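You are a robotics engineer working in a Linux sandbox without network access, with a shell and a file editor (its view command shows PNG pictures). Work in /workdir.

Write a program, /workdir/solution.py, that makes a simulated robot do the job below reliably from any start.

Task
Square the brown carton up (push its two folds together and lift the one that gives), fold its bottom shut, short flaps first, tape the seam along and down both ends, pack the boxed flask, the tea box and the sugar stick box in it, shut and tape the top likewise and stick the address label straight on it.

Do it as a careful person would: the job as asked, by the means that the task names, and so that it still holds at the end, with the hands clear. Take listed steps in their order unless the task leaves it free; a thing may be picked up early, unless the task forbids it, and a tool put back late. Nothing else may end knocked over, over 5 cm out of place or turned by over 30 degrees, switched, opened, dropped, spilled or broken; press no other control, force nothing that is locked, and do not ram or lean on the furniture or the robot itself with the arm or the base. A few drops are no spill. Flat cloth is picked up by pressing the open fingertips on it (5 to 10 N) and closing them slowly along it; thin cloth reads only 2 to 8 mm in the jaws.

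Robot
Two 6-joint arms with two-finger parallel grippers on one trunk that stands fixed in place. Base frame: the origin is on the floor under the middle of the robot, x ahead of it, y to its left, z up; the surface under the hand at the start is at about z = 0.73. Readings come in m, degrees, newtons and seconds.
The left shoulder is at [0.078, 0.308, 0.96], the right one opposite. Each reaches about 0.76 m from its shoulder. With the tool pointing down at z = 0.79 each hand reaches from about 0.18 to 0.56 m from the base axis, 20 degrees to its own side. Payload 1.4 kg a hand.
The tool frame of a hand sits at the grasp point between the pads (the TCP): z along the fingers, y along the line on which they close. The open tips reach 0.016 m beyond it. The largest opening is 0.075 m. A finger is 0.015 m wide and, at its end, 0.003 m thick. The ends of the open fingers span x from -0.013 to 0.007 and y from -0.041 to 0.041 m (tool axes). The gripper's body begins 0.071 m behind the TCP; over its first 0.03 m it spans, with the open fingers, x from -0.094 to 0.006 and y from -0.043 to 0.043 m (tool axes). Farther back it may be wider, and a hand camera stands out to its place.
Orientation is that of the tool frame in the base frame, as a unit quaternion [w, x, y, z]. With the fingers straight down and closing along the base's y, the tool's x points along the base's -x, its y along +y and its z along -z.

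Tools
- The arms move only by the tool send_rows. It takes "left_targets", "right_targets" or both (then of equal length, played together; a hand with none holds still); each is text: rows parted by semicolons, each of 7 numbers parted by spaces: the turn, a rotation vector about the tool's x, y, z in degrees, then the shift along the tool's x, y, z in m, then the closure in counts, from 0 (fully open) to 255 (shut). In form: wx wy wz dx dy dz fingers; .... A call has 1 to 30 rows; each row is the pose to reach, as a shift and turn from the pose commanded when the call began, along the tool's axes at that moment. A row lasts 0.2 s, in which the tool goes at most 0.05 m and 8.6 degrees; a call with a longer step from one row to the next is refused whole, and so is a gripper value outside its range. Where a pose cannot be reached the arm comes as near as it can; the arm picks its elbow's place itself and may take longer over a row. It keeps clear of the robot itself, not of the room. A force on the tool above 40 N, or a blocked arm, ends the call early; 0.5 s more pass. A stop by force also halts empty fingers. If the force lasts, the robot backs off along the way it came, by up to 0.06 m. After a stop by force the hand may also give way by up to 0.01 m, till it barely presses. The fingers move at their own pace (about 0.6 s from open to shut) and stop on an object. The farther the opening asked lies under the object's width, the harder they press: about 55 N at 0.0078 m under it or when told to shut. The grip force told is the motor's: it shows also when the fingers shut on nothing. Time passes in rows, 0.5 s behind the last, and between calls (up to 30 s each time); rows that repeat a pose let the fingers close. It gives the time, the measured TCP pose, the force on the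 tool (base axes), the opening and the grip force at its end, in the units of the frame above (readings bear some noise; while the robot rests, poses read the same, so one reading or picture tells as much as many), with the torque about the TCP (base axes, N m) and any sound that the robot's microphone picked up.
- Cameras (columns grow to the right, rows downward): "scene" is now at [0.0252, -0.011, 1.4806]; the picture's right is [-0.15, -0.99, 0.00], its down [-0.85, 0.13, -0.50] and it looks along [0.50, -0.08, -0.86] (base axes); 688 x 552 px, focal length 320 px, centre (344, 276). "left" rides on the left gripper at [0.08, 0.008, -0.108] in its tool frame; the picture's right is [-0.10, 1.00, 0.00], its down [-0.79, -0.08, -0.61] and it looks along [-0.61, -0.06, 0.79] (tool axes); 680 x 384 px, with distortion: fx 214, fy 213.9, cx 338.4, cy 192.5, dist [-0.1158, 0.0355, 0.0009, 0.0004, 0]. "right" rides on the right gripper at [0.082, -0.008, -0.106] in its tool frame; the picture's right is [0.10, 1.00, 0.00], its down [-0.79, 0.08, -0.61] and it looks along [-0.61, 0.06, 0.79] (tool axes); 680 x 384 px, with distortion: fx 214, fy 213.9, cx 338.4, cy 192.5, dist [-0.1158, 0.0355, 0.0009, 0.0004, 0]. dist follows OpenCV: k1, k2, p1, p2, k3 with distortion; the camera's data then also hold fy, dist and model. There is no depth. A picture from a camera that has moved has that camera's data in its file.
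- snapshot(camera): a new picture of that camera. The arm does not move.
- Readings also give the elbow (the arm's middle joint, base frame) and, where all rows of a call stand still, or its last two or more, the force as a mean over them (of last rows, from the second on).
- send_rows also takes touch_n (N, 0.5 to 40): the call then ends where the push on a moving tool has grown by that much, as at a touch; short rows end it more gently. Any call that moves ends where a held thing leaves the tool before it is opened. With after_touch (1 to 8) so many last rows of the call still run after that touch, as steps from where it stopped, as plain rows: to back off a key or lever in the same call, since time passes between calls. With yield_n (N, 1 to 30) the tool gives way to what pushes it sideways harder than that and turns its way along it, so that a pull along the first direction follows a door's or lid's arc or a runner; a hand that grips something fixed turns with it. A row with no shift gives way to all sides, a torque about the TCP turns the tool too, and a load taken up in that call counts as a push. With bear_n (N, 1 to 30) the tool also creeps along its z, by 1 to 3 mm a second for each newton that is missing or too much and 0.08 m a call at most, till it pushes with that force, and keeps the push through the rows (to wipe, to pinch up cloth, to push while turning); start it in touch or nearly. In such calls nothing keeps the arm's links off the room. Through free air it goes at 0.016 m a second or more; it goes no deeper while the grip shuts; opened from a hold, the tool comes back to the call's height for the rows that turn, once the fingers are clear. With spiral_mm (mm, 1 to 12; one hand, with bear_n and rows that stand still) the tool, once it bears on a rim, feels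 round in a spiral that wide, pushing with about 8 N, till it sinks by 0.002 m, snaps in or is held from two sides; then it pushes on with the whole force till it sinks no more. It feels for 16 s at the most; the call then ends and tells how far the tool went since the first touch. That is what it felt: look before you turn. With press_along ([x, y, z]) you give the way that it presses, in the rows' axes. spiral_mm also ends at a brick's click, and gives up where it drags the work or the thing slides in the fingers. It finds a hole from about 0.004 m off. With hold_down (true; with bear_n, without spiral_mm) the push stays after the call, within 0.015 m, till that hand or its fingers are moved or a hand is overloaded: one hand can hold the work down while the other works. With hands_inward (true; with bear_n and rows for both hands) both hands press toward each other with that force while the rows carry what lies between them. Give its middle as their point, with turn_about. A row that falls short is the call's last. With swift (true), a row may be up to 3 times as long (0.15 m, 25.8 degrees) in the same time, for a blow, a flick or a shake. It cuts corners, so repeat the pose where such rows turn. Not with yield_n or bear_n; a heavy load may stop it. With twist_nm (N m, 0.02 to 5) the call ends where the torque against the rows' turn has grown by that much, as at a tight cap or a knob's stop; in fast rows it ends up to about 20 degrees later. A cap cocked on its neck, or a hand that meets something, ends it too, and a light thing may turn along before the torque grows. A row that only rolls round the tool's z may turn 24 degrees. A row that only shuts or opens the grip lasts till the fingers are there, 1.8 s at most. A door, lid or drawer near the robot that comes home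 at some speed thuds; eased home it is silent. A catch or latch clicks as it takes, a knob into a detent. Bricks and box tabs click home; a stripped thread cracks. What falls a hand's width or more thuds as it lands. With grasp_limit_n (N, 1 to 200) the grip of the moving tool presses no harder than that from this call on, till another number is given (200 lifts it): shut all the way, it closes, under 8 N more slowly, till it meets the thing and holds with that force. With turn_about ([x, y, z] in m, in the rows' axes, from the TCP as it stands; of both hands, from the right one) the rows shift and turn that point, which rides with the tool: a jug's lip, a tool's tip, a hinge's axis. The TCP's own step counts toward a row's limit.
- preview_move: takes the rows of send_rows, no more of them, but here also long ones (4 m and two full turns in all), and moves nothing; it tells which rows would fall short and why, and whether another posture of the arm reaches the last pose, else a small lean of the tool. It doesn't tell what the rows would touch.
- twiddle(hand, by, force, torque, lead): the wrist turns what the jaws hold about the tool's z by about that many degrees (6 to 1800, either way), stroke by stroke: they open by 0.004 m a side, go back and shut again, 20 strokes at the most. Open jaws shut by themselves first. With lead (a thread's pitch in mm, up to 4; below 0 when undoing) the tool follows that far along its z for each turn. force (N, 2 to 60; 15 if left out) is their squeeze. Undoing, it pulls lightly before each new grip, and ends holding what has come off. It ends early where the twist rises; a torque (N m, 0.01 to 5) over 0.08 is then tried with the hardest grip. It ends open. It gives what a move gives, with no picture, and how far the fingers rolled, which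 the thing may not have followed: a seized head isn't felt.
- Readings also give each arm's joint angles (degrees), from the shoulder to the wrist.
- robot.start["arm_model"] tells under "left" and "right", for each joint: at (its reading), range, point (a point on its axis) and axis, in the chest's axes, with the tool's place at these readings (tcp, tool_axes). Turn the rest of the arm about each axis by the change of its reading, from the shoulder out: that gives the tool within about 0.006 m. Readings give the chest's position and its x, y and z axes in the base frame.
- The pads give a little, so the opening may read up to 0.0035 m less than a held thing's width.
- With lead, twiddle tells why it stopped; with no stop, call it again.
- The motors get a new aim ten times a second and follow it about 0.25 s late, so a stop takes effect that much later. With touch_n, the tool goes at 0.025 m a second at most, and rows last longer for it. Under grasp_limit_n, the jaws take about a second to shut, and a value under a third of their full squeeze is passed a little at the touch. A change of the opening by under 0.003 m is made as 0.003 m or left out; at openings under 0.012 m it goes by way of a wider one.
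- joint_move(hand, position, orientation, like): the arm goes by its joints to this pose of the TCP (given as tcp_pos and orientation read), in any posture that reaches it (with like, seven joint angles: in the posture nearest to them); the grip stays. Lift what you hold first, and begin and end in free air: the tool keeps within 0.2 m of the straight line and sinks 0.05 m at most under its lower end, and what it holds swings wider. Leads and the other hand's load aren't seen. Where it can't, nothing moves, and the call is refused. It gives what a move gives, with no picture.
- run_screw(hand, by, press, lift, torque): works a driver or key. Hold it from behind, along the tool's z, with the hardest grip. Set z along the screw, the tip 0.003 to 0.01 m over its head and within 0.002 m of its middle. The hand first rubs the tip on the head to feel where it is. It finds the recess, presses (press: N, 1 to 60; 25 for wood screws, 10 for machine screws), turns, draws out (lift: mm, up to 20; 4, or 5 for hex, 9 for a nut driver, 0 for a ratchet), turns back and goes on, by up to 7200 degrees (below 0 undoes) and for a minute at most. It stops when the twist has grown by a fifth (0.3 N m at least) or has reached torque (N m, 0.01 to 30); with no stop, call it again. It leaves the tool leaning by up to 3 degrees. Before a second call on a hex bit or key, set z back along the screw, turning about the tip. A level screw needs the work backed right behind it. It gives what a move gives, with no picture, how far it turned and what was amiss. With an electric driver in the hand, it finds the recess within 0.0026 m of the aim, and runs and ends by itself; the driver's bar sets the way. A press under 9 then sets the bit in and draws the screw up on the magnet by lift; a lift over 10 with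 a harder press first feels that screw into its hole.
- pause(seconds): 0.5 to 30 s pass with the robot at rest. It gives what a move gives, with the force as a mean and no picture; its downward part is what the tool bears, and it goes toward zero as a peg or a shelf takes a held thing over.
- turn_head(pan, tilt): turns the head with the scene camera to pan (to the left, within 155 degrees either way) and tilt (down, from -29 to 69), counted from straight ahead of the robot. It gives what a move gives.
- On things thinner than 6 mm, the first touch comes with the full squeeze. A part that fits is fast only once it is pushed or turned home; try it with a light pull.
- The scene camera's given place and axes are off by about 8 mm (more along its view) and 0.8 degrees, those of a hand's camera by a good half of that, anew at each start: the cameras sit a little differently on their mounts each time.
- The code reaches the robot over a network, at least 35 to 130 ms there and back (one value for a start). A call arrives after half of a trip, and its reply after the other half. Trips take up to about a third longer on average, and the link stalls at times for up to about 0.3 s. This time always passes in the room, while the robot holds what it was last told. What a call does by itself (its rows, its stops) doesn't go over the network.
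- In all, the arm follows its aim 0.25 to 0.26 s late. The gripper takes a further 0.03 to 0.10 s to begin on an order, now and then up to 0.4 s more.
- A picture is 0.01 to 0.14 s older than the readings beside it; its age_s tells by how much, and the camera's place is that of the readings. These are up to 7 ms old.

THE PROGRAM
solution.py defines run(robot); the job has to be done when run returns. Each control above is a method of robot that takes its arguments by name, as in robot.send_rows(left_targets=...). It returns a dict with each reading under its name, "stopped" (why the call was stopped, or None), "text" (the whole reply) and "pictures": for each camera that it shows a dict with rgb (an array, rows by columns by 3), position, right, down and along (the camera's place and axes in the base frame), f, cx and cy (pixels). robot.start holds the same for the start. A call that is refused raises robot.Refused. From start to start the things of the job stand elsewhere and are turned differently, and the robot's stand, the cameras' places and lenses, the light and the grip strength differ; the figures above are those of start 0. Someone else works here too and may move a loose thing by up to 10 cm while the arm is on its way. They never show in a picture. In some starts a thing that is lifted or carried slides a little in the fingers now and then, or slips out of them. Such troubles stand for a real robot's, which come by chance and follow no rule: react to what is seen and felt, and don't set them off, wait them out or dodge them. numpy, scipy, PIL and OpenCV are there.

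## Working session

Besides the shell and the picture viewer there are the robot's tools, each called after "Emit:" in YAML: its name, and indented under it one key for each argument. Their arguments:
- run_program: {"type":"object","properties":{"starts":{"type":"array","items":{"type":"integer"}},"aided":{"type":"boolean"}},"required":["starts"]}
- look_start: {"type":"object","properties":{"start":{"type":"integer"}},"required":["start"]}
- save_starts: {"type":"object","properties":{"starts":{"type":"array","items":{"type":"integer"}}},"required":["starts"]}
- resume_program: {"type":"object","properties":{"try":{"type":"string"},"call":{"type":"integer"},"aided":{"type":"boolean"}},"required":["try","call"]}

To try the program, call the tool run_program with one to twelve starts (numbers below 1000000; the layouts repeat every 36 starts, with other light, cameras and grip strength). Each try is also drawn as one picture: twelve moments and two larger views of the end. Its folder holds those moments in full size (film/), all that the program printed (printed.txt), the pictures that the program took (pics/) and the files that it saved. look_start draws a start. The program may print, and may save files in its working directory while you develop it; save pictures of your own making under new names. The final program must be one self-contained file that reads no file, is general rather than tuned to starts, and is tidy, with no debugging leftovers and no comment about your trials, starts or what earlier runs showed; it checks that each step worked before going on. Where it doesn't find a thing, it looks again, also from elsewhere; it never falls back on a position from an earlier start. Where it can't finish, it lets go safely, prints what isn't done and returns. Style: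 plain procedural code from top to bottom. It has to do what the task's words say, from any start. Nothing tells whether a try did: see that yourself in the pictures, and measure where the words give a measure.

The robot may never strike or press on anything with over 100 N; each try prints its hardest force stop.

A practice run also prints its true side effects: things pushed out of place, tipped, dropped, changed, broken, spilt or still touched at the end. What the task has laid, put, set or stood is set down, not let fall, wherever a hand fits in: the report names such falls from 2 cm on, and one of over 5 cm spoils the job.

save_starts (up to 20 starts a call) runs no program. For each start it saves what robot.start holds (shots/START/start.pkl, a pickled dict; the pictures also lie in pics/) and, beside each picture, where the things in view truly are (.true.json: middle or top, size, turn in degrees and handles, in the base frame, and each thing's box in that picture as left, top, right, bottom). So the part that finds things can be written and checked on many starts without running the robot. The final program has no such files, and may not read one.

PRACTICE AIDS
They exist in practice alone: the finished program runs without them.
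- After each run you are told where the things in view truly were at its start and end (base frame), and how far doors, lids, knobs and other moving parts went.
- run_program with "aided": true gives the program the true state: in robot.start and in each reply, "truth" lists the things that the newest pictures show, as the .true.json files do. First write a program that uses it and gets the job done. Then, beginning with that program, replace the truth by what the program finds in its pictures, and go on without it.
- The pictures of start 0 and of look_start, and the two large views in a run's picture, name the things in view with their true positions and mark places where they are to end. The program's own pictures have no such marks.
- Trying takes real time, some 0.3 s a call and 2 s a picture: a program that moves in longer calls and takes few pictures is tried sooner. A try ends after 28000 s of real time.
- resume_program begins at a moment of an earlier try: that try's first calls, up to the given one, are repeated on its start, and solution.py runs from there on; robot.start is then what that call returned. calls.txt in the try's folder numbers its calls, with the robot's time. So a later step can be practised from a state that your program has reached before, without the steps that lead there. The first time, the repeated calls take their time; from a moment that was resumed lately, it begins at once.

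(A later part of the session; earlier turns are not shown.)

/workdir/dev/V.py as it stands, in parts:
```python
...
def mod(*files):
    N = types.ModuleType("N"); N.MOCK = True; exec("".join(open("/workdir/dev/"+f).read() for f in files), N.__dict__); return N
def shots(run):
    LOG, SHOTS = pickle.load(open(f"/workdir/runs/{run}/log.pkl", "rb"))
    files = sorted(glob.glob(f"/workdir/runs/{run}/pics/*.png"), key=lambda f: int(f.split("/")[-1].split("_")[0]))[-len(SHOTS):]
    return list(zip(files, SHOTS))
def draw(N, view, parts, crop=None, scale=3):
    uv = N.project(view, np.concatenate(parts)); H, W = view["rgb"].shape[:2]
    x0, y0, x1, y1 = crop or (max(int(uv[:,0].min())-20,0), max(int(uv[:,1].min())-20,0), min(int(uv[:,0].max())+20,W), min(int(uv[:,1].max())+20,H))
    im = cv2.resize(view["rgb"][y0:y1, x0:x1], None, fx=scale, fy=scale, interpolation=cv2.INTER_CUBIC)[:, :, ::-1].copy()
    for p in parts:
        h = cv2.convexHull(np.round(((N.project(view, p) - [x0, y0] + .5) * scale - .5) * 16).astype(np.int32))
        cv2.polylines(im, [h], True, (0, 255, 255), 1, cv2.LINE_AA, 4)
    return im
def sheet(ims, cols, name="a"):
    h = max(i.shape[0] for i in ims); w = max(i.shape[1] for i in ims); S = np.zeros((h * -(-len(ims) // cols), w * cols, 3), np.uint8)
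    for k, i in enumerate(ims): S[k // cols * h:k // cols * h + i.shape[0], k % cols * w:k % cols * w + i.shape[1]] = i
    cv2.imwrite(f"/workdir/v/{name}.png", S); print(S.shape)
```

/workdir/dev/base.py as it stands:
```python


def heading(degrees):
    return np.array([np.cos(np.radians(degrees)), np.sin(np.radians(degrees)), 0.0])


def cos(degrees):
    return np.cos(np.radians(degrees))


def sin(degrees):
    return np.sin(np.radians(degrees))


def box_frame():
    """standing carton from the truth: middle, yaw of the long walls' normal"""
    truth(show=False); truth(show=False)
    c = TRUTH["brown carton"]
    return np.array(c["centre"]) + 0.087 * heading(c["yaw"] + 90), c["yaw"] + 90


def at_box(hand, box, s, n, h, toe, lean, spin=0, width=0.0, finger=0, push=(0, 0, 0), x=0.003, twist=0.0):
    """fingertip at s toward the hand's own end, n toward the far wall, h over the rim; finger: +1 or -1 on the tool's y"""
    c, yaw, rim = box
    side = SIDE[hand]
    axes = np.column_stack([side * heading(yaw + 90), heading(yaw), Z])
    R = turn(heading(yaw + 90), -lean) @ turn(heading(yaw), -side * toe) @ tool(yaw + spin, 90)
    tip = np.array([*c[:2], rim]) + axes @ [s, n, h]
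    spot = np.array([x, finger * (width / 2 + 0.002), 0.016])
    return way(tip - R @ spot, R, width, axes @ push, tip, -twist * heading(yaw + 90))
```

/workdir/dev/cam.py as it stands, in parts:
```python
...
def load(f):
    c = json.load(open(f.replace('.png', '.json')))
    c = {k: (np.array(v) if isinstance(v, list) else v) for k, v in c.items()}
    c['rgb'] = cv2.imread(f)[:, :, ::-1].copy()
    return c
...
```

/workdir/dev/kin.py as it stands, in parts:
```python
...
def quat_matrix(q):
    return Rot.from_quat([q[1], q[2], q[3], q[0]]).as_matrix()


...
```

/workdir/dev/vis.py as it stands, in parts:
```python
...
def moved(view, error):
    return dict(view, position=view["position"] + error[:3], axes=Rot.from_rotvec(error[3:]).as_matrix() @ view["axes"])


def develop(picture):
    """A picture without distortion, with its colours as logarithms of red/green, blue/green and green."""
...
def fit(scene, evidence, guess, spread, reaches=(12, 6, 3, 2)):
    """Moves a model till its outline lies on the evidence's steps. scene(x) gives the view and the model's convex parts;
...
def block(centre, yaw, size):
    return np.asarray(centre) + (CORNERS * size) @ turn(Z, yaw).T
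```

```bash
cd /workdir/dev; for f in vis.py V.py plate.py truecam.py mock.py steps.py steps2.py ex37.py ex38.py ex41.py build2.sh scan.py; do echo "#### $f"; cat $f; done
```

```text
#### vis.py


import cv2
from scipy.ndimage import map_coordinates
from scipy.optimize import least_squares

CORNERS = np.array([[x, y, z] for x in (-0.5, 0.5) for y in (-0.5, 0.5) for z in (-0.5, 0.5)])
PLATE = np.array([[-0.08, -0.428, 0.87], [0.158, -0.428, 0.87], [0.158, 0.428, 0.87], [-0.08, 0.428, 0.87]])


def project(view, points):
    d = (points - view["position"]) @ view["axes"]
    return view["middle"] + view["f"] * d[..., :2] / np.maximum(d[..., 2:], 0.02)


def on_level(view, pixels, z):
    rays = np.c_[(np.reshape(pixels, (-1, 2)) - view["middle"]) / view["f"], np.ones(np.size(pixels) // 2)] @ view["axes"].T
    return view["position"] + rays * (z - view["position"][2]) / rays[:, 2:]


def moved(view, error):
    return dict(view, position=view["position"] + error[:3], axes=Rot.from_rotvec(error[3:]).as_matrix() @ view["axes"])


def develop(picture):
    """A picture without distortion, with its colours as logarithms of red/green, blue/green and green."""
    rgb = np.asarray(picture["rgb"])
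    if picture.get("dist") is not None:
        lens = np.array([[picture["f"], 0, picture["cx"]], [0, picture["fy"], picture["cy"]], [0, 0, 1]])
        rgb = cv2.undistort(rgb, lens, np.array(picture["dist"], float))
    light = np.log(cv2.GaussianBlur(rgb.astype(np.float32), (0, 0), 0.7) + 1)
    colour = np.dstack([light[..., 0] - light[..., 1], light[..., 2] - light[..., 1], light[..., 1]])
    blue = colour[(colour[..., 1] - colour[..., 0] > 0.2) & (colour[..., 2] > 4.1)]
    blue = blue[blue[:, 1] - blue[:, 0] > np.percentile(blue[:, 1] - blue[:, 0], 90) - 0.08]
    return {"rgb": rgb, "colour": colour - np.median(blue, axis=0), "position": np.array(picture["position"]), "f": picture["f"],
            "axes": np.column_stack([picture[k] for k in ("right", "down", "along")]), "middle": np.array([picture["cx"], picture["cy"]]) - 0.5}


def outline(view, parts):
    mask = np.zeros(view["rgb"].shape[:2], np.uint8)
    for part in parts:
        cv2.fillConvexPoly(mask, cv2.convexHull(np.round(16 * project(view, part)).astype(np.int32)), 1, shift=4)
    return mask


def fit(scene, evidence, guess, spread, reaches=(12, 6, 3, 2)):
    """Moves a model till its outline lies on the evidence's steps. scene(x) gives the view and the model's convex parts;
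    the evidence is +1 on the thing, -1 beside it and NaN where it is hidden. Returns x and the number of points that agree."""
    def pixels(x):
        view, parts = scene(x)
        return project(view, np.concatenate(parts))
    x, agree = np.array(guess, float), 0
    for reach in reaches:
        view, parts = scene(x)
        uv, first, spots = pixels(x), 0, []
        for part in parts:
            hull = first + cv2.convexHull(uv[first:first + len(part)].astype(np.float32), returnPoints=False)[:, 0]
            first += len(part)
            for i, j in zip(hull, np.roll(hull, -1)):
                count = min(int(np.linalg.norm(uv[j] - uv[i]) / 2.5), 60)
                spots += [(i, j, (k + 0.5) / count) for k in range(count)]
        i, j, part = np.array(spots).T
        i, j, part = i.astype(int), j.astype(int), part[:, None]
        along = (uv[j] - uv[i]) / np.linalg.norm(uv[j] - uv[i], axis=1)[:, None]
        out = along[:, ::-1] * [1, -1]
        at = uv[i] + part * (uv[j] - uv[i])
        inner = map_coordinates(outline(view, parts), (at + 1.8 * out).T[::-1], order=0, cval=1)
        offsets = np.arange(-reach - 2, reach + 2.1, 0.25)
        line = np.mean([map_coordinates(evidence, (at[:, None] + offsets[:, None] * out[:, None] + k * along[:, None]).T[::-1], order=1, cval=np.nan).T for k in (-1, 0, 1)], axis=0)
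        step = np.nan_to_num(sum(line[:, 8 - k:line.shape[1] - 8 - k] - line[:, 8 + k:line.shape[1] - 8 + k] for k in (2, 4, 6, 8)) / 8)
        best = (step * (1 - 0.3 * (offsets[8:-8] / reach) ** 2)).argmax(1)
        keep = (inner == 0) & (step.max(1) > 0.3) & (best > 0) & (best < step.shape[1] - 1)
        i, j, part, out, at = i[keep], j[keep], part[keep], out[keep], (at + offsets[8 + best][:, None] * out)[keep]

        def misfit(x):
            uv = pixels(x)
            return np.r_[((uv[i] + part * (uv[j] - uv[i]) - at) * out).sum(1), (x - guess) / spread]
        result = least_squares(misfit, x, x_scale=spread, loss="cauchy", f_scale=reach / 4, max_nfev=12, ftol=1e-3)
        x, agree = result.x, int((np.abs(result.fun[:-len(x)]) < 1).sum())
    return x, agree


def calibrate(view):
    """The scene camera's error, from the outline of the robot's own base plate."""
    return fit(lambda x: (moved(view, x), [PLATE]), -2 * np.exp(2 * view["colour"][..., 2]), np.zeros(6), np.full(6, 0.01), (14, 7, 4, 2, 2))


def tinted(view, red, blue):
    """+1 where the colour is (red, blue), -1 where it is the table's"""
    along = (view["colour"][..., 0] * red + view["colour"][..., 1] * blue) / (red * red + blue * blue)
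    return np.clip(2 * along - 1, -1, 1)


def block(centre, yaw, size):
    return np.asarray(centre) + (CORNERS * size) @ turn(Z, yaw).T
#### V.py
import types, pickle, glob, json, cv2, numpy as np
from cam import load
def mod(*files):
    N = types.ModuleType("N"); N.MOCK = True; exec("".join(open("/workdir/dev/"+f).read() for f in files), N.__dict__); return N
def shots(run):
    LOG, SHOTS = pickle.load(open(f"/workdir/runs/{run}/log.pkl", "rb"))
    files = sorted(glob.glob(f"/workdir/runs/{run}/pics/*.png"), key=lambda f: int(f.split("/")[-1].split("_")[0]))[-len(SHOTS):]
    return list(zip(files, SHOTS))
def draw(N, view, parts, crop=None, scale=3):
    uv = N.project(view, np.concatenate(parts)); H, W = view["rgb"].shape[:2]
    x0, y0, x1, y1 = crop or (max(int(uv[:,0].min())-20,0), max(int(uv[:,1].min())-20,0), min(int(uv[:,0].max())+20,W), min(int(uv[:,1].max())+20,H))
    im = cv2.resize(view["rgb"][y0:y1, x0:x1], None, fx=scale, fy=scale, interpolation=cv2.INTER_CUBIC)[:, :, ::-1].copy()
    for p in parts:
        h = cv2.convexHull(np.round(((N.project(view, p) - [x0, y0] + .5) * scale - .5) * 16).astype(np.int32))
        cv2.polylines(im, [h], True, (0, 255, 255), 1, cv2.LINE_AA, 4)
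    return im
def sheet(ims, cols, name="a"):
    h = max(i.shape[0] for i in ims); w = max(i.shape[1] for i in ims); S = np.zeros((h * -(-len(ims) // cols), w * cols, 3), np.uint8)
    for k, i in enumerate(ims): S[k // cols * h:k // cols * h + i.shape[0], k % cols * w:k % cols * w + i.shape[1]] = i
    cv2.imwrite(f"/workdir/v/{name}.png", S); print(S.shape)
#### plate.py
from truecam import *
import cv2, pickle, glob
from scipy.ndimage import map_coordinates
from scipy.sparse import lil_matrix
cams=pickle.load(open('cams.pkl','rb'))
def outline(g):
    x0,x1,y,z=g
    return np.array([[x0,-y,z],[x1,-y,z],[x1,y,z],[x0,y,z]])
def edge_hits(c,g,reach):
    grey=cv2.GaussianBlur(c['rgb'].astype(np.float32).mean(2),(0,0),0.7)
    uv=project(c,outline(g)); mid=uv.mean(0); hits=[]
    t=np.arange(-reach,reach+.1,0.25)
    for k in range(4):
        a,b=uv[k],uv[(k+1)%4]; d=(b-a)/np.linalg.norm(b-a); n=np.array([d[1],-d[0]]); n*=np.sign(n@(a-mid))
        p=np.linspace(a,b,int(np.linalg.norm(b-a)/4))[1:-1]
        p=p[(p>reach+2).all(1)&(p<np.array(grey.shape[::-1])-reach-3).all(1)]
        if not len(p): continue
        s=p[:,None]+t[:,None]*n
        v=np.mean([map_coordinates(grey,[s[...,1]+o*d[1],s[...,0]+o*d[0]],order=1) for o in(-1.5,0,1.5)],0)
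        gr=v[:,6:]-v[:,:-6]; i=gr.argmax(1); ok=(gr.max(1)>8)&(i>0)&(i<gr.shape[1]-1)
        for pp,ii,row in zip(p[ok],i[ok],gr[ok]):
            hits.append((k,*(pp+n*(t[ii+3]+0.125*(row[ii-1]-row[ii+1])/(row[ii-1]-2*row[ii]+row[ii+1]-1e-6)))))
    return np.array(hits)
def line_res(c,g,hits):
    uv=project(c,outline(g)); k=hits[:,0].astype(int); a,b=uv[k],uv[(k+1)%4]; d=(b-a)/np.linalg.norm(b-a,axis=1)[:,None]
    return d[:,0]*(hits[:,2]-a[:,1])-d[:,1]*(hits[:,1]-a[:,0])
def box_res(c,T):
    out=[]
    for t in T:
        if 'box' in t and len(t.get('size',[]))==3 and t['name'] in('boxed flask','tea box','sugar stick box','address label','label feeder'):
            uv=project(c,corners(t)); out.append(np.r_[uv.min(0),uv.max(0)]-t['box'])
    return np.ravel(out)
def calibrate(c,g):
    x=np.zeros(6)
    for reach,scale in((14,3),(4,0.5),(3,0.3)):
        hits=edge_hits(moved(c,x),g,reach)
        x=least_squares(lambda x:np.r_[line_res(moved(c,x),g,hits),x[:3]/0.006*.3,x[3:]/0.008*.3],x,loss='cauchy',f_scale=scale).x
    return x,hits
if __name__=='__main__':
    g=np.array([-0.075,0.155,0.41,0.89]); data=[]
    for s in range(36):
        f=f'../shots/{s}/pics/000_scene.png'; c=load(f); T=json.load(open(f.replace('.png','.true.json')))['things']
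        x,hits=calibrate(c,g); r=line_res(moved(c,x),g,hits); data.append((c,T,hits[np.abs(r)<0.6][::3],x))
    def res(v):
        return np.concatenate([np.r_[line_res(moved(c,v[4+6*i:10+6*i]),v[:4],h),box_res(moved(c,v[4+6*i:10+6*i]),T)] for i,(c,T,h,x) in enumerate(data)])
    v0=np.r_[g,np.ravel([d[3] for d in data])]; sizes=[len(h)+len(box_res(c,T)) for c,T,h,x in data]
    S=lil_matrix((sum(sizes),len(v0))); S[:,:4]=1; o=0
    for i,n in enumerate(sizes): S[o:o+n,4+6*i:10+6*i]=1; o+=n
    s=least_squares(res,v0,jac_sparsity=S,loss='soft_l1',f_scale=.5,x_scale=0.001,max_nfev=40); g=s.x[:4]; print(g.round(4),np.abs(s.fun).mean())
    X=s.x[4:].reshape(-1,6); print(X.mean(0).round(4),X.std(0).round(4))
    E=[]
    for c,T,h,_ in data:
        x,hits=calibrate(c,g); r=box_res(moved(c,x),T).reshape(-1,2); E.append([*np.median(r,0),*np.bincount(hits[:,0].astype(int),minlength=4)])
    E=np.array(E); print(E[:,:2].mean(0),E[:,:2].std(0)); print(E[np.abs(E[:,:2]).max(1)>0.6].round(1))
#### truecam.py
import json, numpy as np
from cam import *
from scipy.optimize import least_squares
from scipy.spatial.transform import Rotation as Rot
def corners(t):
    a=np.radians(t['yaw']); R=np.array([[np.cos(a),-np.sin(a),0],[np.sin(a),np.cos(a),0],[0,0,1]])
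    g=np.array([[x,y,z] for x in(-.5,.5) for y in(-.5,.5) for z in(-.5,.5)])*t['size']
    return np.array(t['centre'])+g@R.T
def moved(c,x):
    R=Rot.from_rotvec(x[3:]).as_matrix()
    return dict(c,position=c['position']+x[:3],right=R@c['right'],down=R@c['down'],along=R@c['along'])
def solve(c,things,show=False,prior=(0.03,0.1)):
    H,W=c['rgb'].shape[:2]
    use=[t for t in things if 'box' in t and 'centre' in t and len(t.get('size',[]))==3 and t.get('tilt',0)<3 and t['name'] not in('red tape gun','leaflet')]
    def res(x,flat=True):
        m=moved(c,x); out=[]
        for t in use:
            P=corners(t); uv=project(m,P); b=np.array(t['box'],float)
            r=np.r_[uv.min(0),uv.max(0)]-b
            ok=np.array([b[0]>1,b[1]>1,b[2]<W-2,b[3]<H-2]); ok&=ok.all()
            out.append(r*ok)
        return np.r_[np.ravel(out),x[:3]/prior[0]*.5,x[3:]/prior[1]*.5] if flat else out
    s=least_squares(res,np.zeros(6),loss='cauchy',f_scale=4)
    s=least_squares(res,s.x,loss='cauchy',f_scale=.7)
    if show:
        for t,r in zip(use,res(s.x,False)): print('  ',t['name'],r.round(1))
    r=np.abs(s.fun[:-6]); r=r[r>0]
    return s.x,(r<1.2).sum(),len(r)
if __name__=='__main__':
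    for s in (3,4):
        for cam in ('scene','right'):
            f=f'../shots/{s}/pics/000_{cam}.png'; c=load(f); T=json.load(open(f.replace('.png','.true.json')))['things']
            x,n,m=solve(c,T,s==3); print(s,cam,(x[:3]*1000).round(1),np.degrees(x[3:]).round(2),n,m)
    print([ (t['name'],t.get('size'),t.get('box')) for t in T])
#### mock.py
"""dry run: python mock.py runs/NNN  (kinematics only, truth frozen at that run's last snapshots)"""
import sys, pickle, runpy, numpy as np
ns = runpy.run_path("/workdir/solution.py", init_globals={"MOCK": True})
LOG, SHOTS = pickle.load(open(sys.argv[1] + '/log.pkl', 'rb'))
truth = {}
for _, last, seen in SHOTS: truth.update(seen)
class Refused(Exception): pass
class Robot:
    Refused = Refused
    def __init__(s):
        s.start = dict(last, truth=list(truth.values())); s.r = dict(s.start, stopped=None, text='', pictures={c: None for c in ('scene', 'left', 'right')})
    def joint_move(s, hand, position, orientation):
        q, m = ns['ik'](hand, np.array(position), ns['quat_matrix'](orientation))
        if m < 1: print('JUMP UNREACHABLE', hand, np.round(position, 3), q.round(), round(m, 1), 'line', sys._getframe(2).f_lineno)
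        s.r = dict(s.r, **{hand + '_tcp_pos': position, hand + '_orientation': orientation}); return s.r
    def send_rows(s, left_targets=None, right_targets=None, **k):
        for hand, t in (('left', left_targets), ('right', right_targets)):
            if t:
                row = [float(x) for x in t.split(';')[-1].split()]
                R = ns['quat_matrix'](s.r[hand + '_orientation'])
                s.r = dict(s.r, **{hand + '_tcp_pos': list(s.r[hand + '_tcp_pos'] + R @ row[3:6]), hand + '_orientation': ns['matrix_quat'](R @ ns['Rot'].from_rotvec(np.radians(row[:3])).as_matrix())})
        return s.r
    def __getattr__(s, n): return lambda **k: s.r
import io, contextlib, os
os.chdir('/tmp')
out = io.StringIO()
try:
    with contextlib.redirect_stdout(out): ns['run'](Robot())
finally:
    print('\n'.join(l for l in out.getvalue().splitlines() if 'REACH' in l)[:3000] or 'dry run ok')
#### steps.py

def heading(degrees):
    return np.array([np.cos(np.radians(degrees)), np.sin(np.radians(degrees)), 0.0])


def shift_item(name, x, y, yaw):
    t = TRUTH[name]
    c = np.array(t["centre"]); length, width, height = t["size"]
    c[2] = 0.73 + max(0.022, height - 0.02)
    goal = np.array([x, y, c[2]])
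    best = max((min(ik("left", c, tool(a, 90 - b))[1], ik("left", c + 0.08 * Z, tool(a, 90 - b))[1], ik("left", goal + 0.08 * Z, tool(yaw, 90 - b))[1], 15) - 0.1 * abs(b - 10), a, b)
               for a in (t["yaw"], t["yaw"] + 180) for b in range(-10, 50, 5))
    R, Rg = tool(best[1], 90 - best[2]), tool(yaw, 90 - best[2])
    jump("left", c + 0.08 * Z, R)
    move("left", (c + 0.04 * Z, R, counts(width + 0.02)), (c, R), speed=0.1)
    move("left", (c, R, 255), grasp_limit_n=12)
    rep("grip " + name, ["left"])
    move("left", (c + 0.075 * Z, R), (goal + 0.075 * Z, Rg)); rep("carry", ["left"])
    move("left", (goal - 0.002 * Z, Rg), speed=0.08)
    move("left", (goal, Rg, counts(width + 0.02)))
    move("left", (goal + 0.08 * Z, Rg))


def drag(x, y, yaw):
    c = TRUTH["brown carton"]
    a = c["yaw"] + 90
    p = np.array(c["centre"]) - 0.04 * heading(a + 90); p[2] = 0.744 + 0.015
    g = np.array([x, y, p[2]]) - 0.04 * heading(yaw + 90)
    R, Rg = tool(a, 75), tool(yaw, 75)
    jump("right", p + 0.06 * Z, R)
    move("right", (p + 0.01 * Z, R, 0), leaning("right", p, R, -5 * Z), speed=0.08); rep("press", ["right"])
    d = unit(g - p)
    move("right", leaning("right", g, Rg, -5 * Z + 2.5 * d), speed=0.08, spin=20); rep("dragged", ["right"])
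    move("right", (pose("right")[0] + 0.08 * Z, Rg))


def square(top=118):
    c = TRUTH["brown carton"]
    u = turn(Z, c["yaw"] + 90) @ X; v = np.cross(Z, u)
    fl = np.array(c["centre"]) + 0.12 * v; fl[2] = 0.73
    fr = fl - 0.41 * v
    down = turn(v, -20) @ frame(-Z, x=-u)
    RL = turn(u, -47) @ down; RR = turn(u, 45) @ down
    tipl = np.array([0, 0, 0.016]); tipr = np.array([0, -0.039, 0.016])
    pl = fl + 0.018 * v - RL @ tipl
    pr = fr - 0.02 * v - RR @ tipr
    jump("left", pl + 0.1 * Z, RL); jump("right", pr + 0.1 * Z, RR)
    follow({"left": [(pl + 0.02 * Z, RL, 255)], "right": [(pr + 0.02 * Z, RR, 0)]}, grasp_limit_n=200)
    follow({"left": [(pl - 0.006 * Z, RL)], "right": [(pr - 0.006 * Z, RR)]}, speed=0.03); rep("touch"); print(pl, pr)
    pl[2] = pose("left")[0][2]; pr[2] = pose("right")[0][2]
    follow({"left": [leaning("left", pl - 0.018 * v, RL, -4 * v - 2 * Z)], "right": [leaning("right", pr + 0.02 * v, RR, 4 * v - 1 * Z)]}, speed=0.04); rep("push"); truth()
    pl = pose("left")[0]; pr = pose("right")[0]
    def fold(a):
        return 0.17 * ((1 - np.cos(np.radians(a))) * v + np.sin(np.radians(a)) * Z)
    lift = 0.41 * ((1 - np.cos(np.radians(15))) * v + np.sin(np.radians(15)) * Z)
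    d = unit(0.41 * v - lift)
    for f in (4, 7, 10, 13):
        follow({"left": [leaning("left", pl, RL, -f * v - 2 * Z)], "right": [leaning("right", pr + lift, RR, f * d + 0.7 * Z)]}, speed=0.06); rep("f %d" % f); truth()
    for a in (55, 75, 90, 105, top):
        d = unit(0.41 * v - fold(a))
        follow({"left": [leaning("left", pl, RL, -3 * v - 2 * Z)], "right": [leaning("right", pr + fold(a), RR, 3.5 * d)]}, speed=0.06); rep("arc %d" % a); truth()
    p = pose("right")[0]
    move("right", (p - 0.06 * v + 0.01 * Z, RR), (p - 0.16 * v + 0.04 * Z, RR), speed=0.06); truth()
    move("left", (pl + 0.04 * v + 0.02 * Z, RL), (pl + 0.1 * v + 0.12 * Z, RL)); truth()

#### steps2.py


def cos(degrees):
    return np.cos(np.radians(degrees))


def sin(degrees):
    return np.sin(np.radians(degrees))


def square2(top=145):
    c = TRUTH["brown carton"]
    u = turn(Z, c["yaw"] + 90) @ X; v = np.cross(Z, u)
    fl = np.array(c["centre"]) + 0.12 * v; fl[2] = 0.73
    fr = fl - 0.41 * v
    RL = turn(u, -47) @ turn(v, -20) @ frame(-Z, x=-u)
    pl = fl + 0.018 * v - RL @ [0, 0, 0.016]
    spot = np.array([0, 0.007, 0.006])
    def axes(lean):
        return turn(u, -lean) @ turn(v, -np.interp(lean, [20, 40], [8, 22])) @ frame(-Z, x=-u)
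    def right(length, tilt, lean, push):
        C = A + length * (-cos(tilt) * v + sin(tilt) * Z)
        return leaning("right", C - axes(lean) @ spot, axes(lean), push, C)
    def along(tilt):
        return cos(tilt) * v - sin(tilt) * Z
    RR = axes(-15)
    pr = fr - 0.02 * v - RR @ [0, 0, 0.016]
    jump("left", pl + 0.1 * Z, RL); jump("right", pr + 0.1 * Z, RR)
    follow({"left": [(pl + 0.02 * Z, RL, 255)], "right": [(pr + 0.02 * Z, RR, 255)]}, grasp_limit_n=200)
    follow({"left": [(pl - 0.006 * Z, RL)], "right": [(pr - 0.004 * Z, RR)]}, speed=0.03); rep("touch")
    pl[2] = pose("left")[0][2]; pr[2] = pose("right")[0][2]
    follow({"left": [leaning("left", pl - 0.018 * v, RL, -4 * v - 4 * Z)], "right": [leaning("right", pr + 0.02 * v, RR, 6 * v - 1 * Z)]}, speed=0.04); rep("push")
    pl = pose("left")[0]; p, R = pose("right")
    A = p + R @ spot + 0.41 * v
    follow({"left": [leaning("left", pl, RL, -4 * v - 4 * Z)], "right": [right(0.41, t, 1.2 * t - 15, 6 * along(t) + 0.4 * Z) for t in (5, 10, 15, 20, 25, 30)]}, speed=0.1); rep("tilt", ["right"]); truth()
    for f in (12, 16, 19, 22, 25, 28, 31):
        follow({"left": [leaning("left", pl, RL, -0.3 * f * v - (3 + 0.2 * f) * Z)] * 4, "right": [right(0.41, 30, 21, f * along(30) + 0.4 * Z)] * 4}, speed=0.08)
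        p, R = pose("right")
        span = np.linalg.norm(p + R @ spot - A)
        print("f", f, round(span, 3), force("right").round())
        if span < 0.39:
            break
    def arc(a):
        x, z = 0.237 + 0.167 * cos(a), 0.167 * sin(a)
        tilt = np.degrees(np.arctan2(z, x))
        return right(np.hypot(x, z), tilt, np.interp(a, [70, 105, 125], [15, 33, 40]), 3 * along(np.interp(a, [90, 120], [tilt, 85])))
    for a in (75, 90, 105):
        follow({"left": [leaning("left", pl, RL, -2 * v - 3 * Z)], "right": [arc(a)]}, speed=0.06); truth()
    move("left", (pl + 0.06 * v + 0.03 * Z, RL), (pl + 0.2 * v + 0.15 * Z, RL)); truth()
    for a in range(115, top + 1, 10):
        move("right", arc(a), speed=0.06); truth()
    move("right", *[arc(a) for a in range(top, 80, -10)], speed=0.06); truth()
    p, R = pose("right")
    move("right", (p - 0.05 * v + 0.04 * Z, R), speed=0.06); truth()


def carton_frame():
    truth(show=False)
    c = TRUTH["brown carton"]
    return np.array(c["centre"]), c["yaw"]


def tumble(start, yaw, goal, goal_yaw, long_half, high_half, toe=45, p0=22):
    """start, goal: centre over the table; long_half: half extent away from the robot at the start"""
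    def at(hand, k, gap, rise, f):
        s = SIDE[hand]
        a = yaw + (goal_yaw - yaw) * k / 90
        v = heading(a + 90)
        R = turn(Z, a) @ turn(Y, p0 + k - 90) @ turn(X, -s * toe) @ np.diag([-1.0, 1, -1])
        c = np.array([*(np.array(start[:2]) + (np.array(goal[:2]) - start[:2]) * k / 90), 0.73 + long_half * sin(k) + high_half * cos(k) + rise])
        tip = c + s * (0.1235 + gap) * v
        return leaning(hand, tip - 0.016 * R[:, 2], R, -s * f * v + (0.4 * Z if rise > 0 else 0 * Z), tip) + (255,)
    for hand in HANDS:
        p, R, _ = at(hand, 0, 0.04, 0, 0)
        jump(hand, p + 0.1 * Z, R)
    follow({h: [at(h, 0, 0.04, 0, 0), at(h, 0, 0.01, 0, 0)] for h in HANDS}, speed=0.12)
    follow({h: [at(h, 0, 0, 0, 6)] for h in HANDS}, speed=0.05); rep("squeeze"); truth()
    follow({h: [at(h, k, 0, 0.015, 6) for k in (0, 15, 30, 45)] for h in HANDS}, speed=0.08, spin=25); truth()
    follow({h: [at(h, k, 0, 0.015, 6) for k in (60, 75, 90)] + [at(h, 90, 0, -0.004, 6)] for h in HANDS}, speed=0.08, spin=25); rep("down"); truth()
    follow({h: [at(h, 90, 0.0, 0, 0), at(h, 90, 0.04, 0, 0)] for h in HANDS}, speed=0.08); truth()
#### ex37.py


def main(robot):
    c, yaw = upright_frame(); print(c, yaw)
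    world()
    for name in SIZES: WORLD.pop(name, None)
    box = (c, yaw, 0.835)
    obstacle("carton", c, yaw, 0.18, 0.25, 0.19)
    goal = (np.array([0.455, -0.15, 0.8]), 5, 0.835)
    short_flaps(box, goal, False)
    box = goal if MOCK else (*upright_frame(), 0.835); print(box)
    obstacle("carton", box[0], box[1], 0.18, 0.25, 0.19)
    box = long_flaps(box, 7)
    goal = (np.array([0.46, -0.13, 0.8]), 55, 0.835)
    move("left", *[rolled(blend(box, goal, f), -1, 77, down=2) for f in np.linspace(0.1, 1, 10)], speed=0.06, spin=20); rep("steered", ["left"]); truth()
    box = goal if MOCK else (*upright_frame(), 0.835); print(box)
    obstacle("carton", box[0], box[1], 0.18, 0.25, 0.125)
    hand_over(box)
#### ex38.py


def main(robot):
    c, yaw = upright_frame(); print(c, yaw)
    world()
    for name in SIZES: WORLD.pop(name, None)
    box = (c, yaw, 0.835)
    obstacle("carton", c, yaw, 0.18, 0.25, 0.11)
    assume("left", straddle(box, 0.004, 15))
    for attempt in range(3):
        try:
            take_gun(*gun_truth())
            travel("right", taping(box, -0.18, -0.03, 0))
            break
        except Slipped:
            HELD["right"] = np.zeros((0, 4))
            move("left", straddle(box, 0.004, 15))
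            travel("right", way([0.3, -0.42, 1.0], tool(-20, 60)))
    tape(box)
    if not MOCK: c, yaw = upright_frame(); print(c, yaw)
    obstacle("carton", c, yaw, 0.18, 0.25, 0.11)
    lay_gun([0.40, -0.55], 65)
    HELD["right"] = np.zeros((0, 4))
    truth()
    box = (c, yaw, 0.835)
    travel("left", way(c + 0.2 * heading(yaw + 90) + 0.06 * Z, tool(yaw - 90, 45), 0.075)); truth("left")
    travel("right", way(c - 0.17 * heading(yaw + 90) - 0.05 * heading(yaw) + 0.06 * Z, tool(yaw + 30, 70), 0.075)); truth("right")
    L = TRUTH["address label"]; print(L)
    travel("left", way(np.array(L["centre"]) - 0.11 * heading(L["yaw"] + 90) + 0.03 * Z, tool(L["yaw"] + 90, 40), 0.075)); truth("left")
#### ex41.py


def main(robot):
    robot.turn_head(pan=-10, tilt=58)
    WORLD["all"] = (np.array([0.6, 0, 0.73]), np.eye(3), np.array([0.4, 0.8, 0.08]))
    WORLD["leaf"] = (np.array([0.85, -0.2, 0.73]), np.eye(3), np.array([0.25, 0.3, 0.28]))
    for hand in HANDS:
        travel(hand, way([0.2, 0.56 * SIDE[hand], 1.02], tool(45 * SIDE[hand], 70), 0.075))
    truth(show=False); truth(show=False)
    box = (np.array([0.43, -0.12, 0]), 5, 0.86)
    b2 = (box[0], 55, 0.86)
    left = [way([0.3, 0.1, 0.88], tool(-30, 85)), way([0.42, 0.1, 0.87], tool(-40, 60)), way([0.42, 0.2, 0.87], tool(30, 70)), rolled(box, 1, 0, 0, 0, 0), rolled(box, 1, 60, 0, 0, 0), rolled(box, -1, 60, 0, 0, 0), way([0.45, 0.15, 0.88], tool(0, 25, 90))]
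    right = [way([0.3, -0.3, 0.88], tool(20, 85)), way([0.42, -0.25, 0.87], tool(5, 55)), way([0.4, -0.5, 0.87], tool(20, 65)), at_box("right", box, 0.12, 0, 0, 38, 3, -90), way([0.45, -0.28, 0.87], tool(55, 46)), way([0.42, -0.22, 0.9], tool(20, 30, -90)), way([0.45, -0.3, 0.9], tool(-30, 70))]
    for a, b in zip(left, right):
        travel("left", way(*a[:2], 0.075)); travel("right", way(*b[:2], 0.075))
        truth(show=False); truth("left", False); truth("right", False)
#### build2.sh
#!/bin/bash
cd /workdir/dev; cat kin.py motion2.py dbg2.py base.py "$@" > ../solution.py; python -m py_compile ../solution.py
#### scan.py
"""reach scans: from scan import *; grid(lambda x,y: step(...))"""
import runpy, numpy as np, types, io, contextlib
src = open("/workdir/solution.py").read()
N = types.ModuleType("N"); N.MOCK = True; exec(src, N.__dict__)
worst = []
def _follow(paths, **k):
    for hand, path in paths.items():
        for w in path:
            q, m = N.ik(hand, w[0], w[1])
            q2 = q + np.degrees(N.jacobian(hand, q).T @ w[3] / N.STIFFNESS) if w[3].any() and m > -30 else q
            lim = np.minimum(np.minimum(q - N.LIMITS[:, 0], N.LIMITS[:, 1] - q), np.minimum(q2 - N.LIMITS[:, 0], N.LIMITS[:, 1] - q2))
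            worst.append((min(m, lim.min()), hand[0] + (str(lim.argmin() + 1) if lim.min() <= m + 1e-9 else "x")))
N.follow = _follow
N.travel = lambda hand, w, **k: _follow({hand: [w]})
N.jump = lambda hand, *w: _follow({hand: [w]})
for n in ("rep", "truth", "trim", "untrim", "set_grip"): setattr(N, n, lambda *a, **k: None)
def margin(f, *a):
    worst.clear()
    with contextlib.redirect_stdout(io.StringIO()): f(*a)
    return min(worst)
def grid(f, xs=np.arange(0.36, 0.57, 0.04), ys=np.arange(0.0, -0.29, -0.04)):
    print("      " + " ".join("%6.2f" % y for y in ys))
    for x in xs:
        print("%5.2f " % x + " ".join("%4d%s" % margin(f, x, y) for y in ys))
```

View /workdir/start0/pics/000_scene.png

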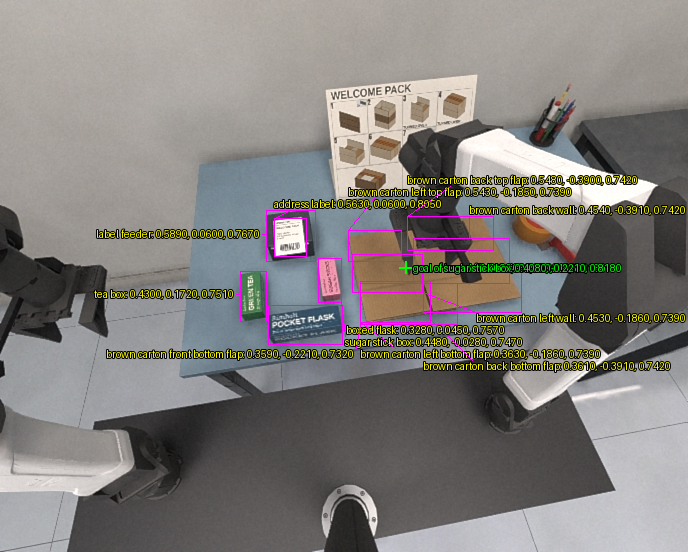

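```bash
cd /workdir/dev; cat cam.py mont.py; ls ../runs/083_start0/pics/*.png | head -40; python - <<'E'
from V import *
S=shots('083_start3')
fs=[f for f,_ in S]
ims=[cv2.imread(f) for f in fs[2:14]]
ims=[cv2.resize(i,(516,int(516*i.shape[0]/i.shape[1]))) for i in ims]
sheet(ims,3)
print(S[3][1][2].keys())
E
```

```text
import json, numpy as np, cv2
def load(f):
    c = json.load(open(f.replace('.png', '.json')))
    c = {k: (np.array(v) if isinstance(v, list) else v) for k, v in c.items()}
    c['rgb'] = cv2.imread(f)[:, :, ::-1].copy()
    return c
def project(c, P):
    d = np.asarray(P, float) - c['position']
    z = d @ c['along']; x = d @ c['right'] / z; y = d @ c['down'] / z
    if 'dist' in c:
        k1, k2, p1, p2, _ = c['dist']; r = x*x + y*y; k = 1 + k1*r + k2*r*r
        x, y = x*k + 2*p1*x*y + p2*(r + 2*x*x), y*k + p1*(r + 2*y*y) + 2*p2*x*y
    return np.stack([c['cx'] + c['f']*x, c['cy'] + c.get('fy', c['f'])*y], -1)
def ray(c, uv):
    uv = np.asarray(uv, float).reshape(-1, 1, 2)
    K = np.array([[c['f'], 0, c['cx']], [0, c.get('fy', c['f']), c['cy']], [0, 0, 1]])
    n = cv2.undistortPoints(uv, K, np.array(c.get('dist', np.zeros(5)), float)).reshape(-1, 2)
    return c['along'] + n[:, :1]*c['right'] + n[:, 1:]*c['down']
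def onz(c, uv, z):
    d = ray(c, uv); return c['position'] + d*((z - c['position'][2])/d[:, 2:])
def rect(c, o, u, v, ur, vr, res):
    a, b = np.meshgrid(np.arange(ur[0], ur[1], res), np.arange(vr[1], vr[0], -res))
    P = np.asarray(o) + a[..., None]*u + b[..., None]*v
    m = project(c, P).astype(np.float32)
    return cv2.remap(c['rgb'], m[..., 0], m[..., 1], cv2.INTER_CUBIC)
#!/usr/bin/env python3
"""mont.py out cols scale [crop=x0,y0,x1,y1] files..."""
import sys, os
from PIL import Image, ImageDraw
out, cols, scale = sys.argv[1], int(sys.argv[2]), float(sys.argv[3])
fs = sys.argv[4:]; crop = None; ims = []
for f in fs:
    if f.startswith('crop='):
        crop = tuple(map(int, f[5:].split(','))) if f[5:] else None; continue
    im = Image.open(f).convert('RGB')
    if crop: im = im.crop(crop)
    im = im.resize((int(im.width*scale), int(im.height*scale)), Image.LANCZOS)
    ImageDraw.Draw(im).text((3, 3), os.path.basename(f), fill=(255, 0, 0)); ims.append(im)
w, h = max(i.width for i in ims), max(i.height for i in ims)
W = Image.new('RGB', (w*min(cols, len(ims)), h*((len(ims)+cols-1)//cols)))
for i, im in enumerate(ims): W.paste(im, (i % cols*w, i//cols*h))
W.save('/workdir/v/'+out+'.png'); print(W.size)
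../runs/083_start0/pics/000_left.png
../runs/083_start0/pics/000_right.png
../runs/083_start0/pics/000_scene.png
../runs/083_start0/pics/005_scene.png
../runs/083_start0/pics/006_scene.png
../runs/083_start0/pics/010_scene.png
../runs/083_start0/pics/011_left.png
../runs/083_start0/pics/012_right.png
../runs/083_start0/pics/015_scene.png
../runs/083_start0/pics/016_left.png
../runs/083_start0/pics/017_right.png
../runs/083_start0/pics/020_scene.png
../runs/083_start0/pics/021_left.png
../runs/083_start0/pics/022_right.png
../runs/083_start0/pics/026_scene.png
../runs/083_start0/pics/027_left.png
../runs/083_start0/pics/028_right.png
../runs/083_start0/pics/032_scene.png
../runs/083_start0/pics/033_left.png
../runs/083_start0/pics/034_right.png
../runs/083_start0/pics/038_scene.png
../runs/083_start0/pics/039_left.png
../runs/083_start0/pics/040_right.png
../runs/083_start0/pics/044_scene.png
../runs/083_start0/pics/045_left.png
../runs/083_start0/pics/046_right.png
(1656, 1548, 3)
dict_keys(['boxed flask', 'inside', 'tea box', 'sugar stick box', 'back bottom flap', 'back wall', 'front bottom flap', 'left bottom flap', 'left wall', 'back top flap', 'front top flap', 'left top flap', 'label feeder', 'red tape gun'])
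```

View /workdir/v/a.png

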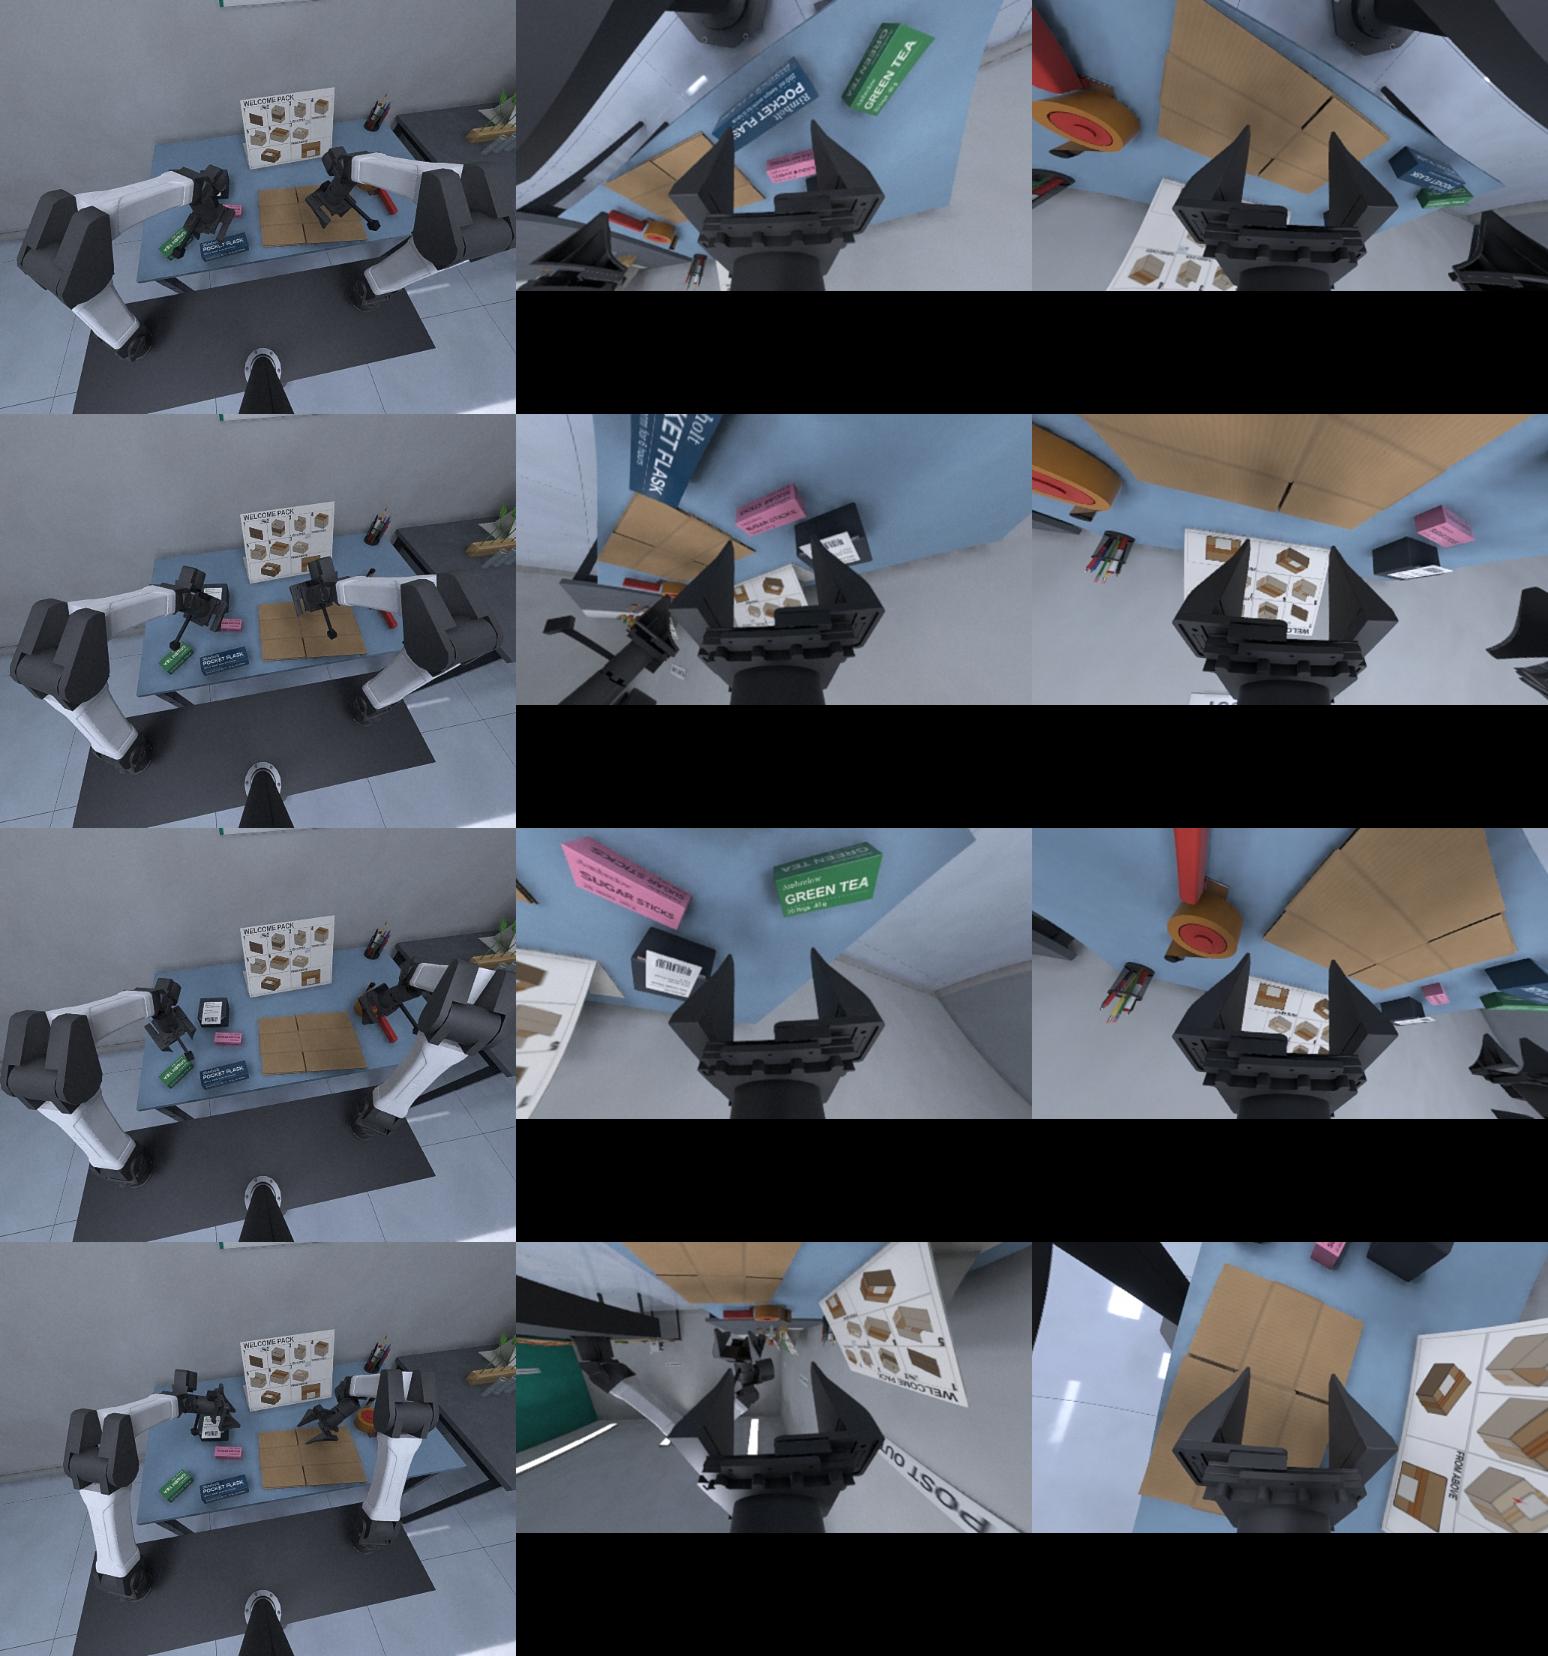

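```bash
cd /workdir/dev; cat > handerr.py <<'E'
from V import *
import sys
N = mod("kin.py","base.py","vis.py")
from scipy.spatial.transform import Rotation as Rot
def evidence(v):
    c=v["colour"]; r,b,l=c[...,0],c[...,1],c[...,2]
    d=lambda p:np.hypot(r-p[0],b-p[1])
    neutral=d((0.18,-0.12)); table=d((0,0))
    thing=np.minimum.reduce([d((-.27,-.46)),d((.63,.07)),d((.38,-.43))])
    e=np.clip((np.minimum(table,neutral)-thing)/0.2,-1,1)
    e=np.maximum(e,np.clip(np.minimum((-r-0.02)/0.06, (b+0.1)/0.05),-1,1)*(l<-0.15)-(l>=-0.15))
    dark=(l<-0.6)&(neutral<0.15)|(v["rgb"].sum(2)==0)
    e[cv2.dilate(dark.astype(np.uint8),np.ones((3,3)))>0]=np.nan
    return e
for s in sys.argv[1:]:
    S=shots(f'083_start{s}'); T={}
    for f,(cam,last,seen) in S: T.update(seen)
    parts=[N.block(T[n]["centre"],T[n]["yaw"],T[n]["size"]) for n in("boxed flask","tea box","sugar stick box")]
    c=T["brown carton"]; m=np.array(c["centre"])-0.085*N.heading(c["yaw"]+180); m[2]=0.7365
    parts.append(N.block(m,c["yaw"],(0.413,0.273,0.011)))
    ims=[]
    for hand in("left","right"):
        for f,(cam,last,seen) in S:
            if cam!=hand: continue
            v=N.develop(load(f)); e=evidence(v)
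            ok=[p for p in parts if (((p-v["position"])@v["axes"][:,2])>0.03).all()]
            try: x,n=N.fit(lambda x:(N.moved(v,x),ok),e,np.zeros(6),np.r_[np.full(3,.01),np.full(3,.06)],(30,20,12,6,3,2))
            except Exception as ex: print(hand,'fail',ex); continue
            p=np.array(last[hand+"_tcp_pos"]); R=N.quat_matrix(last[hand+"_orientation"])
            tip=p+R@[-.003,0,.016]; true=v["position"]+x[:3]+Rot.from_rotvec(x[3:]).apply(tip-v["position"])
            print(s,hand[0],n,"tip",((true-tip)*1000).round().astype(int),"rot",np.degrees(x[3:]).round(1),"tooltip",(R.T@(true-tip)*1000).round().astype(int),"toolrot",(R.T@np.degrees(x[3:])).round(1))
            ims.append(draw(N,N.moved(v,x),ok,(0,0,680,384),1))
    sheet([cv2.resize(i,None,fx=.6,fy=.6) for i in ims],4,"h"+s)
E
python handerr.py 3 0
```

```text
3 l 434 tip [ 0 14  9] rot [0.6 3.1 1.8] tooltip [  6  12 -10] toolrot [ 0.8  3.  -1.9]
3 l 235 tip [-5 15  1] rot [-0.3  3.6  1.5] tooltip [11  9 -8] toolrot [ 1.5  2.6 -2.5]
3 l 289 tip [-7  5  4] rot [-0.9  2.5  1.4] tooltip [ 2  8 -5] toolrot [-0.9  2.7 -1.2]
3 l 0 tip [0 0 0] rot [0. 0. 0.] tooltip [0 0 0] toolrot [0. 0. 0.]
3 l 122 tip [12 27 -8] rot [ 1.7  5.1 -0.9] tooltip [ 25   1 -18] toolrot [ 4.   0.3 -3.7]
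3 l 132 tip [ 9 18 13] rot [1.9 5.  1.1] tooltip [ -6  -5 -22] toolrot [-0.1  0.2 -5.4]
3 l 80 tip [-15   6  -7] rot [ 2.  -2.5  3. ] tooltip [  6 -13 -11] toolrot [-2.5  3.5  0.6]
3 r 224 tip [-6 -6  2] rot [-0.9 -1.7  2.7] tooltip [ 7 -3 -3] toolrot [ 1.1 -1.3 -2.8]
3 r 91 tip [-13 -15   5] rot [-2.4 -0.4  1.8] tooltip [  9 -13 -13] toolrot [ 1.  -0.2 -2.8]
3 r 155 tip [-7  7 -2] rot [-1.2 -2.8  2.4] tooltip [4 9 0] toolrot [ 0.8 -2.2 -3. ]
3 r 137 tip [-1  0 12] rot [ 0.7 -1.3  3.7] tooltip [ 7 -1 -9] toolrot [ 1.1  0.9 -3.8]
3 r 131 tip [ 1 -7 -4] rot [-0.9 -1.6  1.7] tooltip [ 7 -5 -1] toolrot [ 0.1 -0.2 -2.5]
3 r 83 tip [-4 -6  1] rot [-1.8 -2.   1.8] tooltip [ 5  2 -5] toolrot [ 1.2 -0.4 -2.9]
3 r 0 tip [0 0 0] rot [0. 0. 0.] tooltip [0 0 0] toolrot [0. 0. 0.]
(920, 1632, 3)
0 l 296 tip [-6 -6  4] rot [-1.4 -2.7 -2.3] tooltip [ 2 -8 -4] toolrot [ 0.1 -3.   2.3]
0 l 238 tip [-8 -4  7] rot [-0.4 -3.5 -1.9] tooltip [ 0 -8 -8] toolrot [-0.7 -3.   2.6]
0 l 179 tip [ -4 -11   9] rot [ 0.8 -2.2 -1.2] tooltip [  6  -8 -11] toolrot [ 0.8 -2.3  1. ]
0 l 0 tip [0 0 0] rot [0. 0. 0.] tooltip [0 0 0] toolrot [0. 0. 0.]
0 l 262 tip [-8  4  7] rot [ 0.1 -3.5 -0.4] tooltip [-8  2 -8] toolrot [-1.3 -0.5  3.3]
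0 l 202 tip [-11   4   2] rot [-1.2 -4.2 -0.8] tooltip [ 9 -6  0] toolrot [-0.3 -0.1  4.4]
0 l 246 tip [-12   9  29] rot [ 2.1 -0.7 -0.1] tooltip [  9  21 -23] toolrot [-0.7  0.8  1.9]
0 r 230 tip [-6 -4 14] rot [-1.6 -3.1  0.7] tooltip [  5  -2 -14] toolrot [ 2.4 -2.3 -0.9]
0 r 201 tip [-8 -9 17] rot [-1.6 -1.9  0.4] tooltip [ -3  -8 -20] toolrot [ 1.2 -1.7 -1.4]
0 r 200 tip [-12  -1  10] rot [-2.2 -2.3  0.3] tooltip [  6   3 -14] toolrot [ 2.5 -1.4 -1.4]
0 r 122 tip [31 20 30] rot [-11.6   5.6   7. ] tooltip [ 30  35 -12] toolrot [ 10.  -10.5  -2. ]
0 r 164 tip [ -3 -12   6] rot [-1.2 -1.8  0.1] tooltip [  4  -5 -13] toolrot [ 1.5 -0.1 -1.5]
0 r 65 tip [-12 -11  15] rot [ 0.1 -1.6  0.6] tooltip [  6  -6 -21] toolrot [ 1.5 -0.3 -0.7]
0 r 110 tip [-8 -4 24] rot [-0.3 -1.3  0.5] tooltip [ -4  -7 -24] toolrot [-0.6 -1.3 -0.3]
(920, 1632, 3)
```

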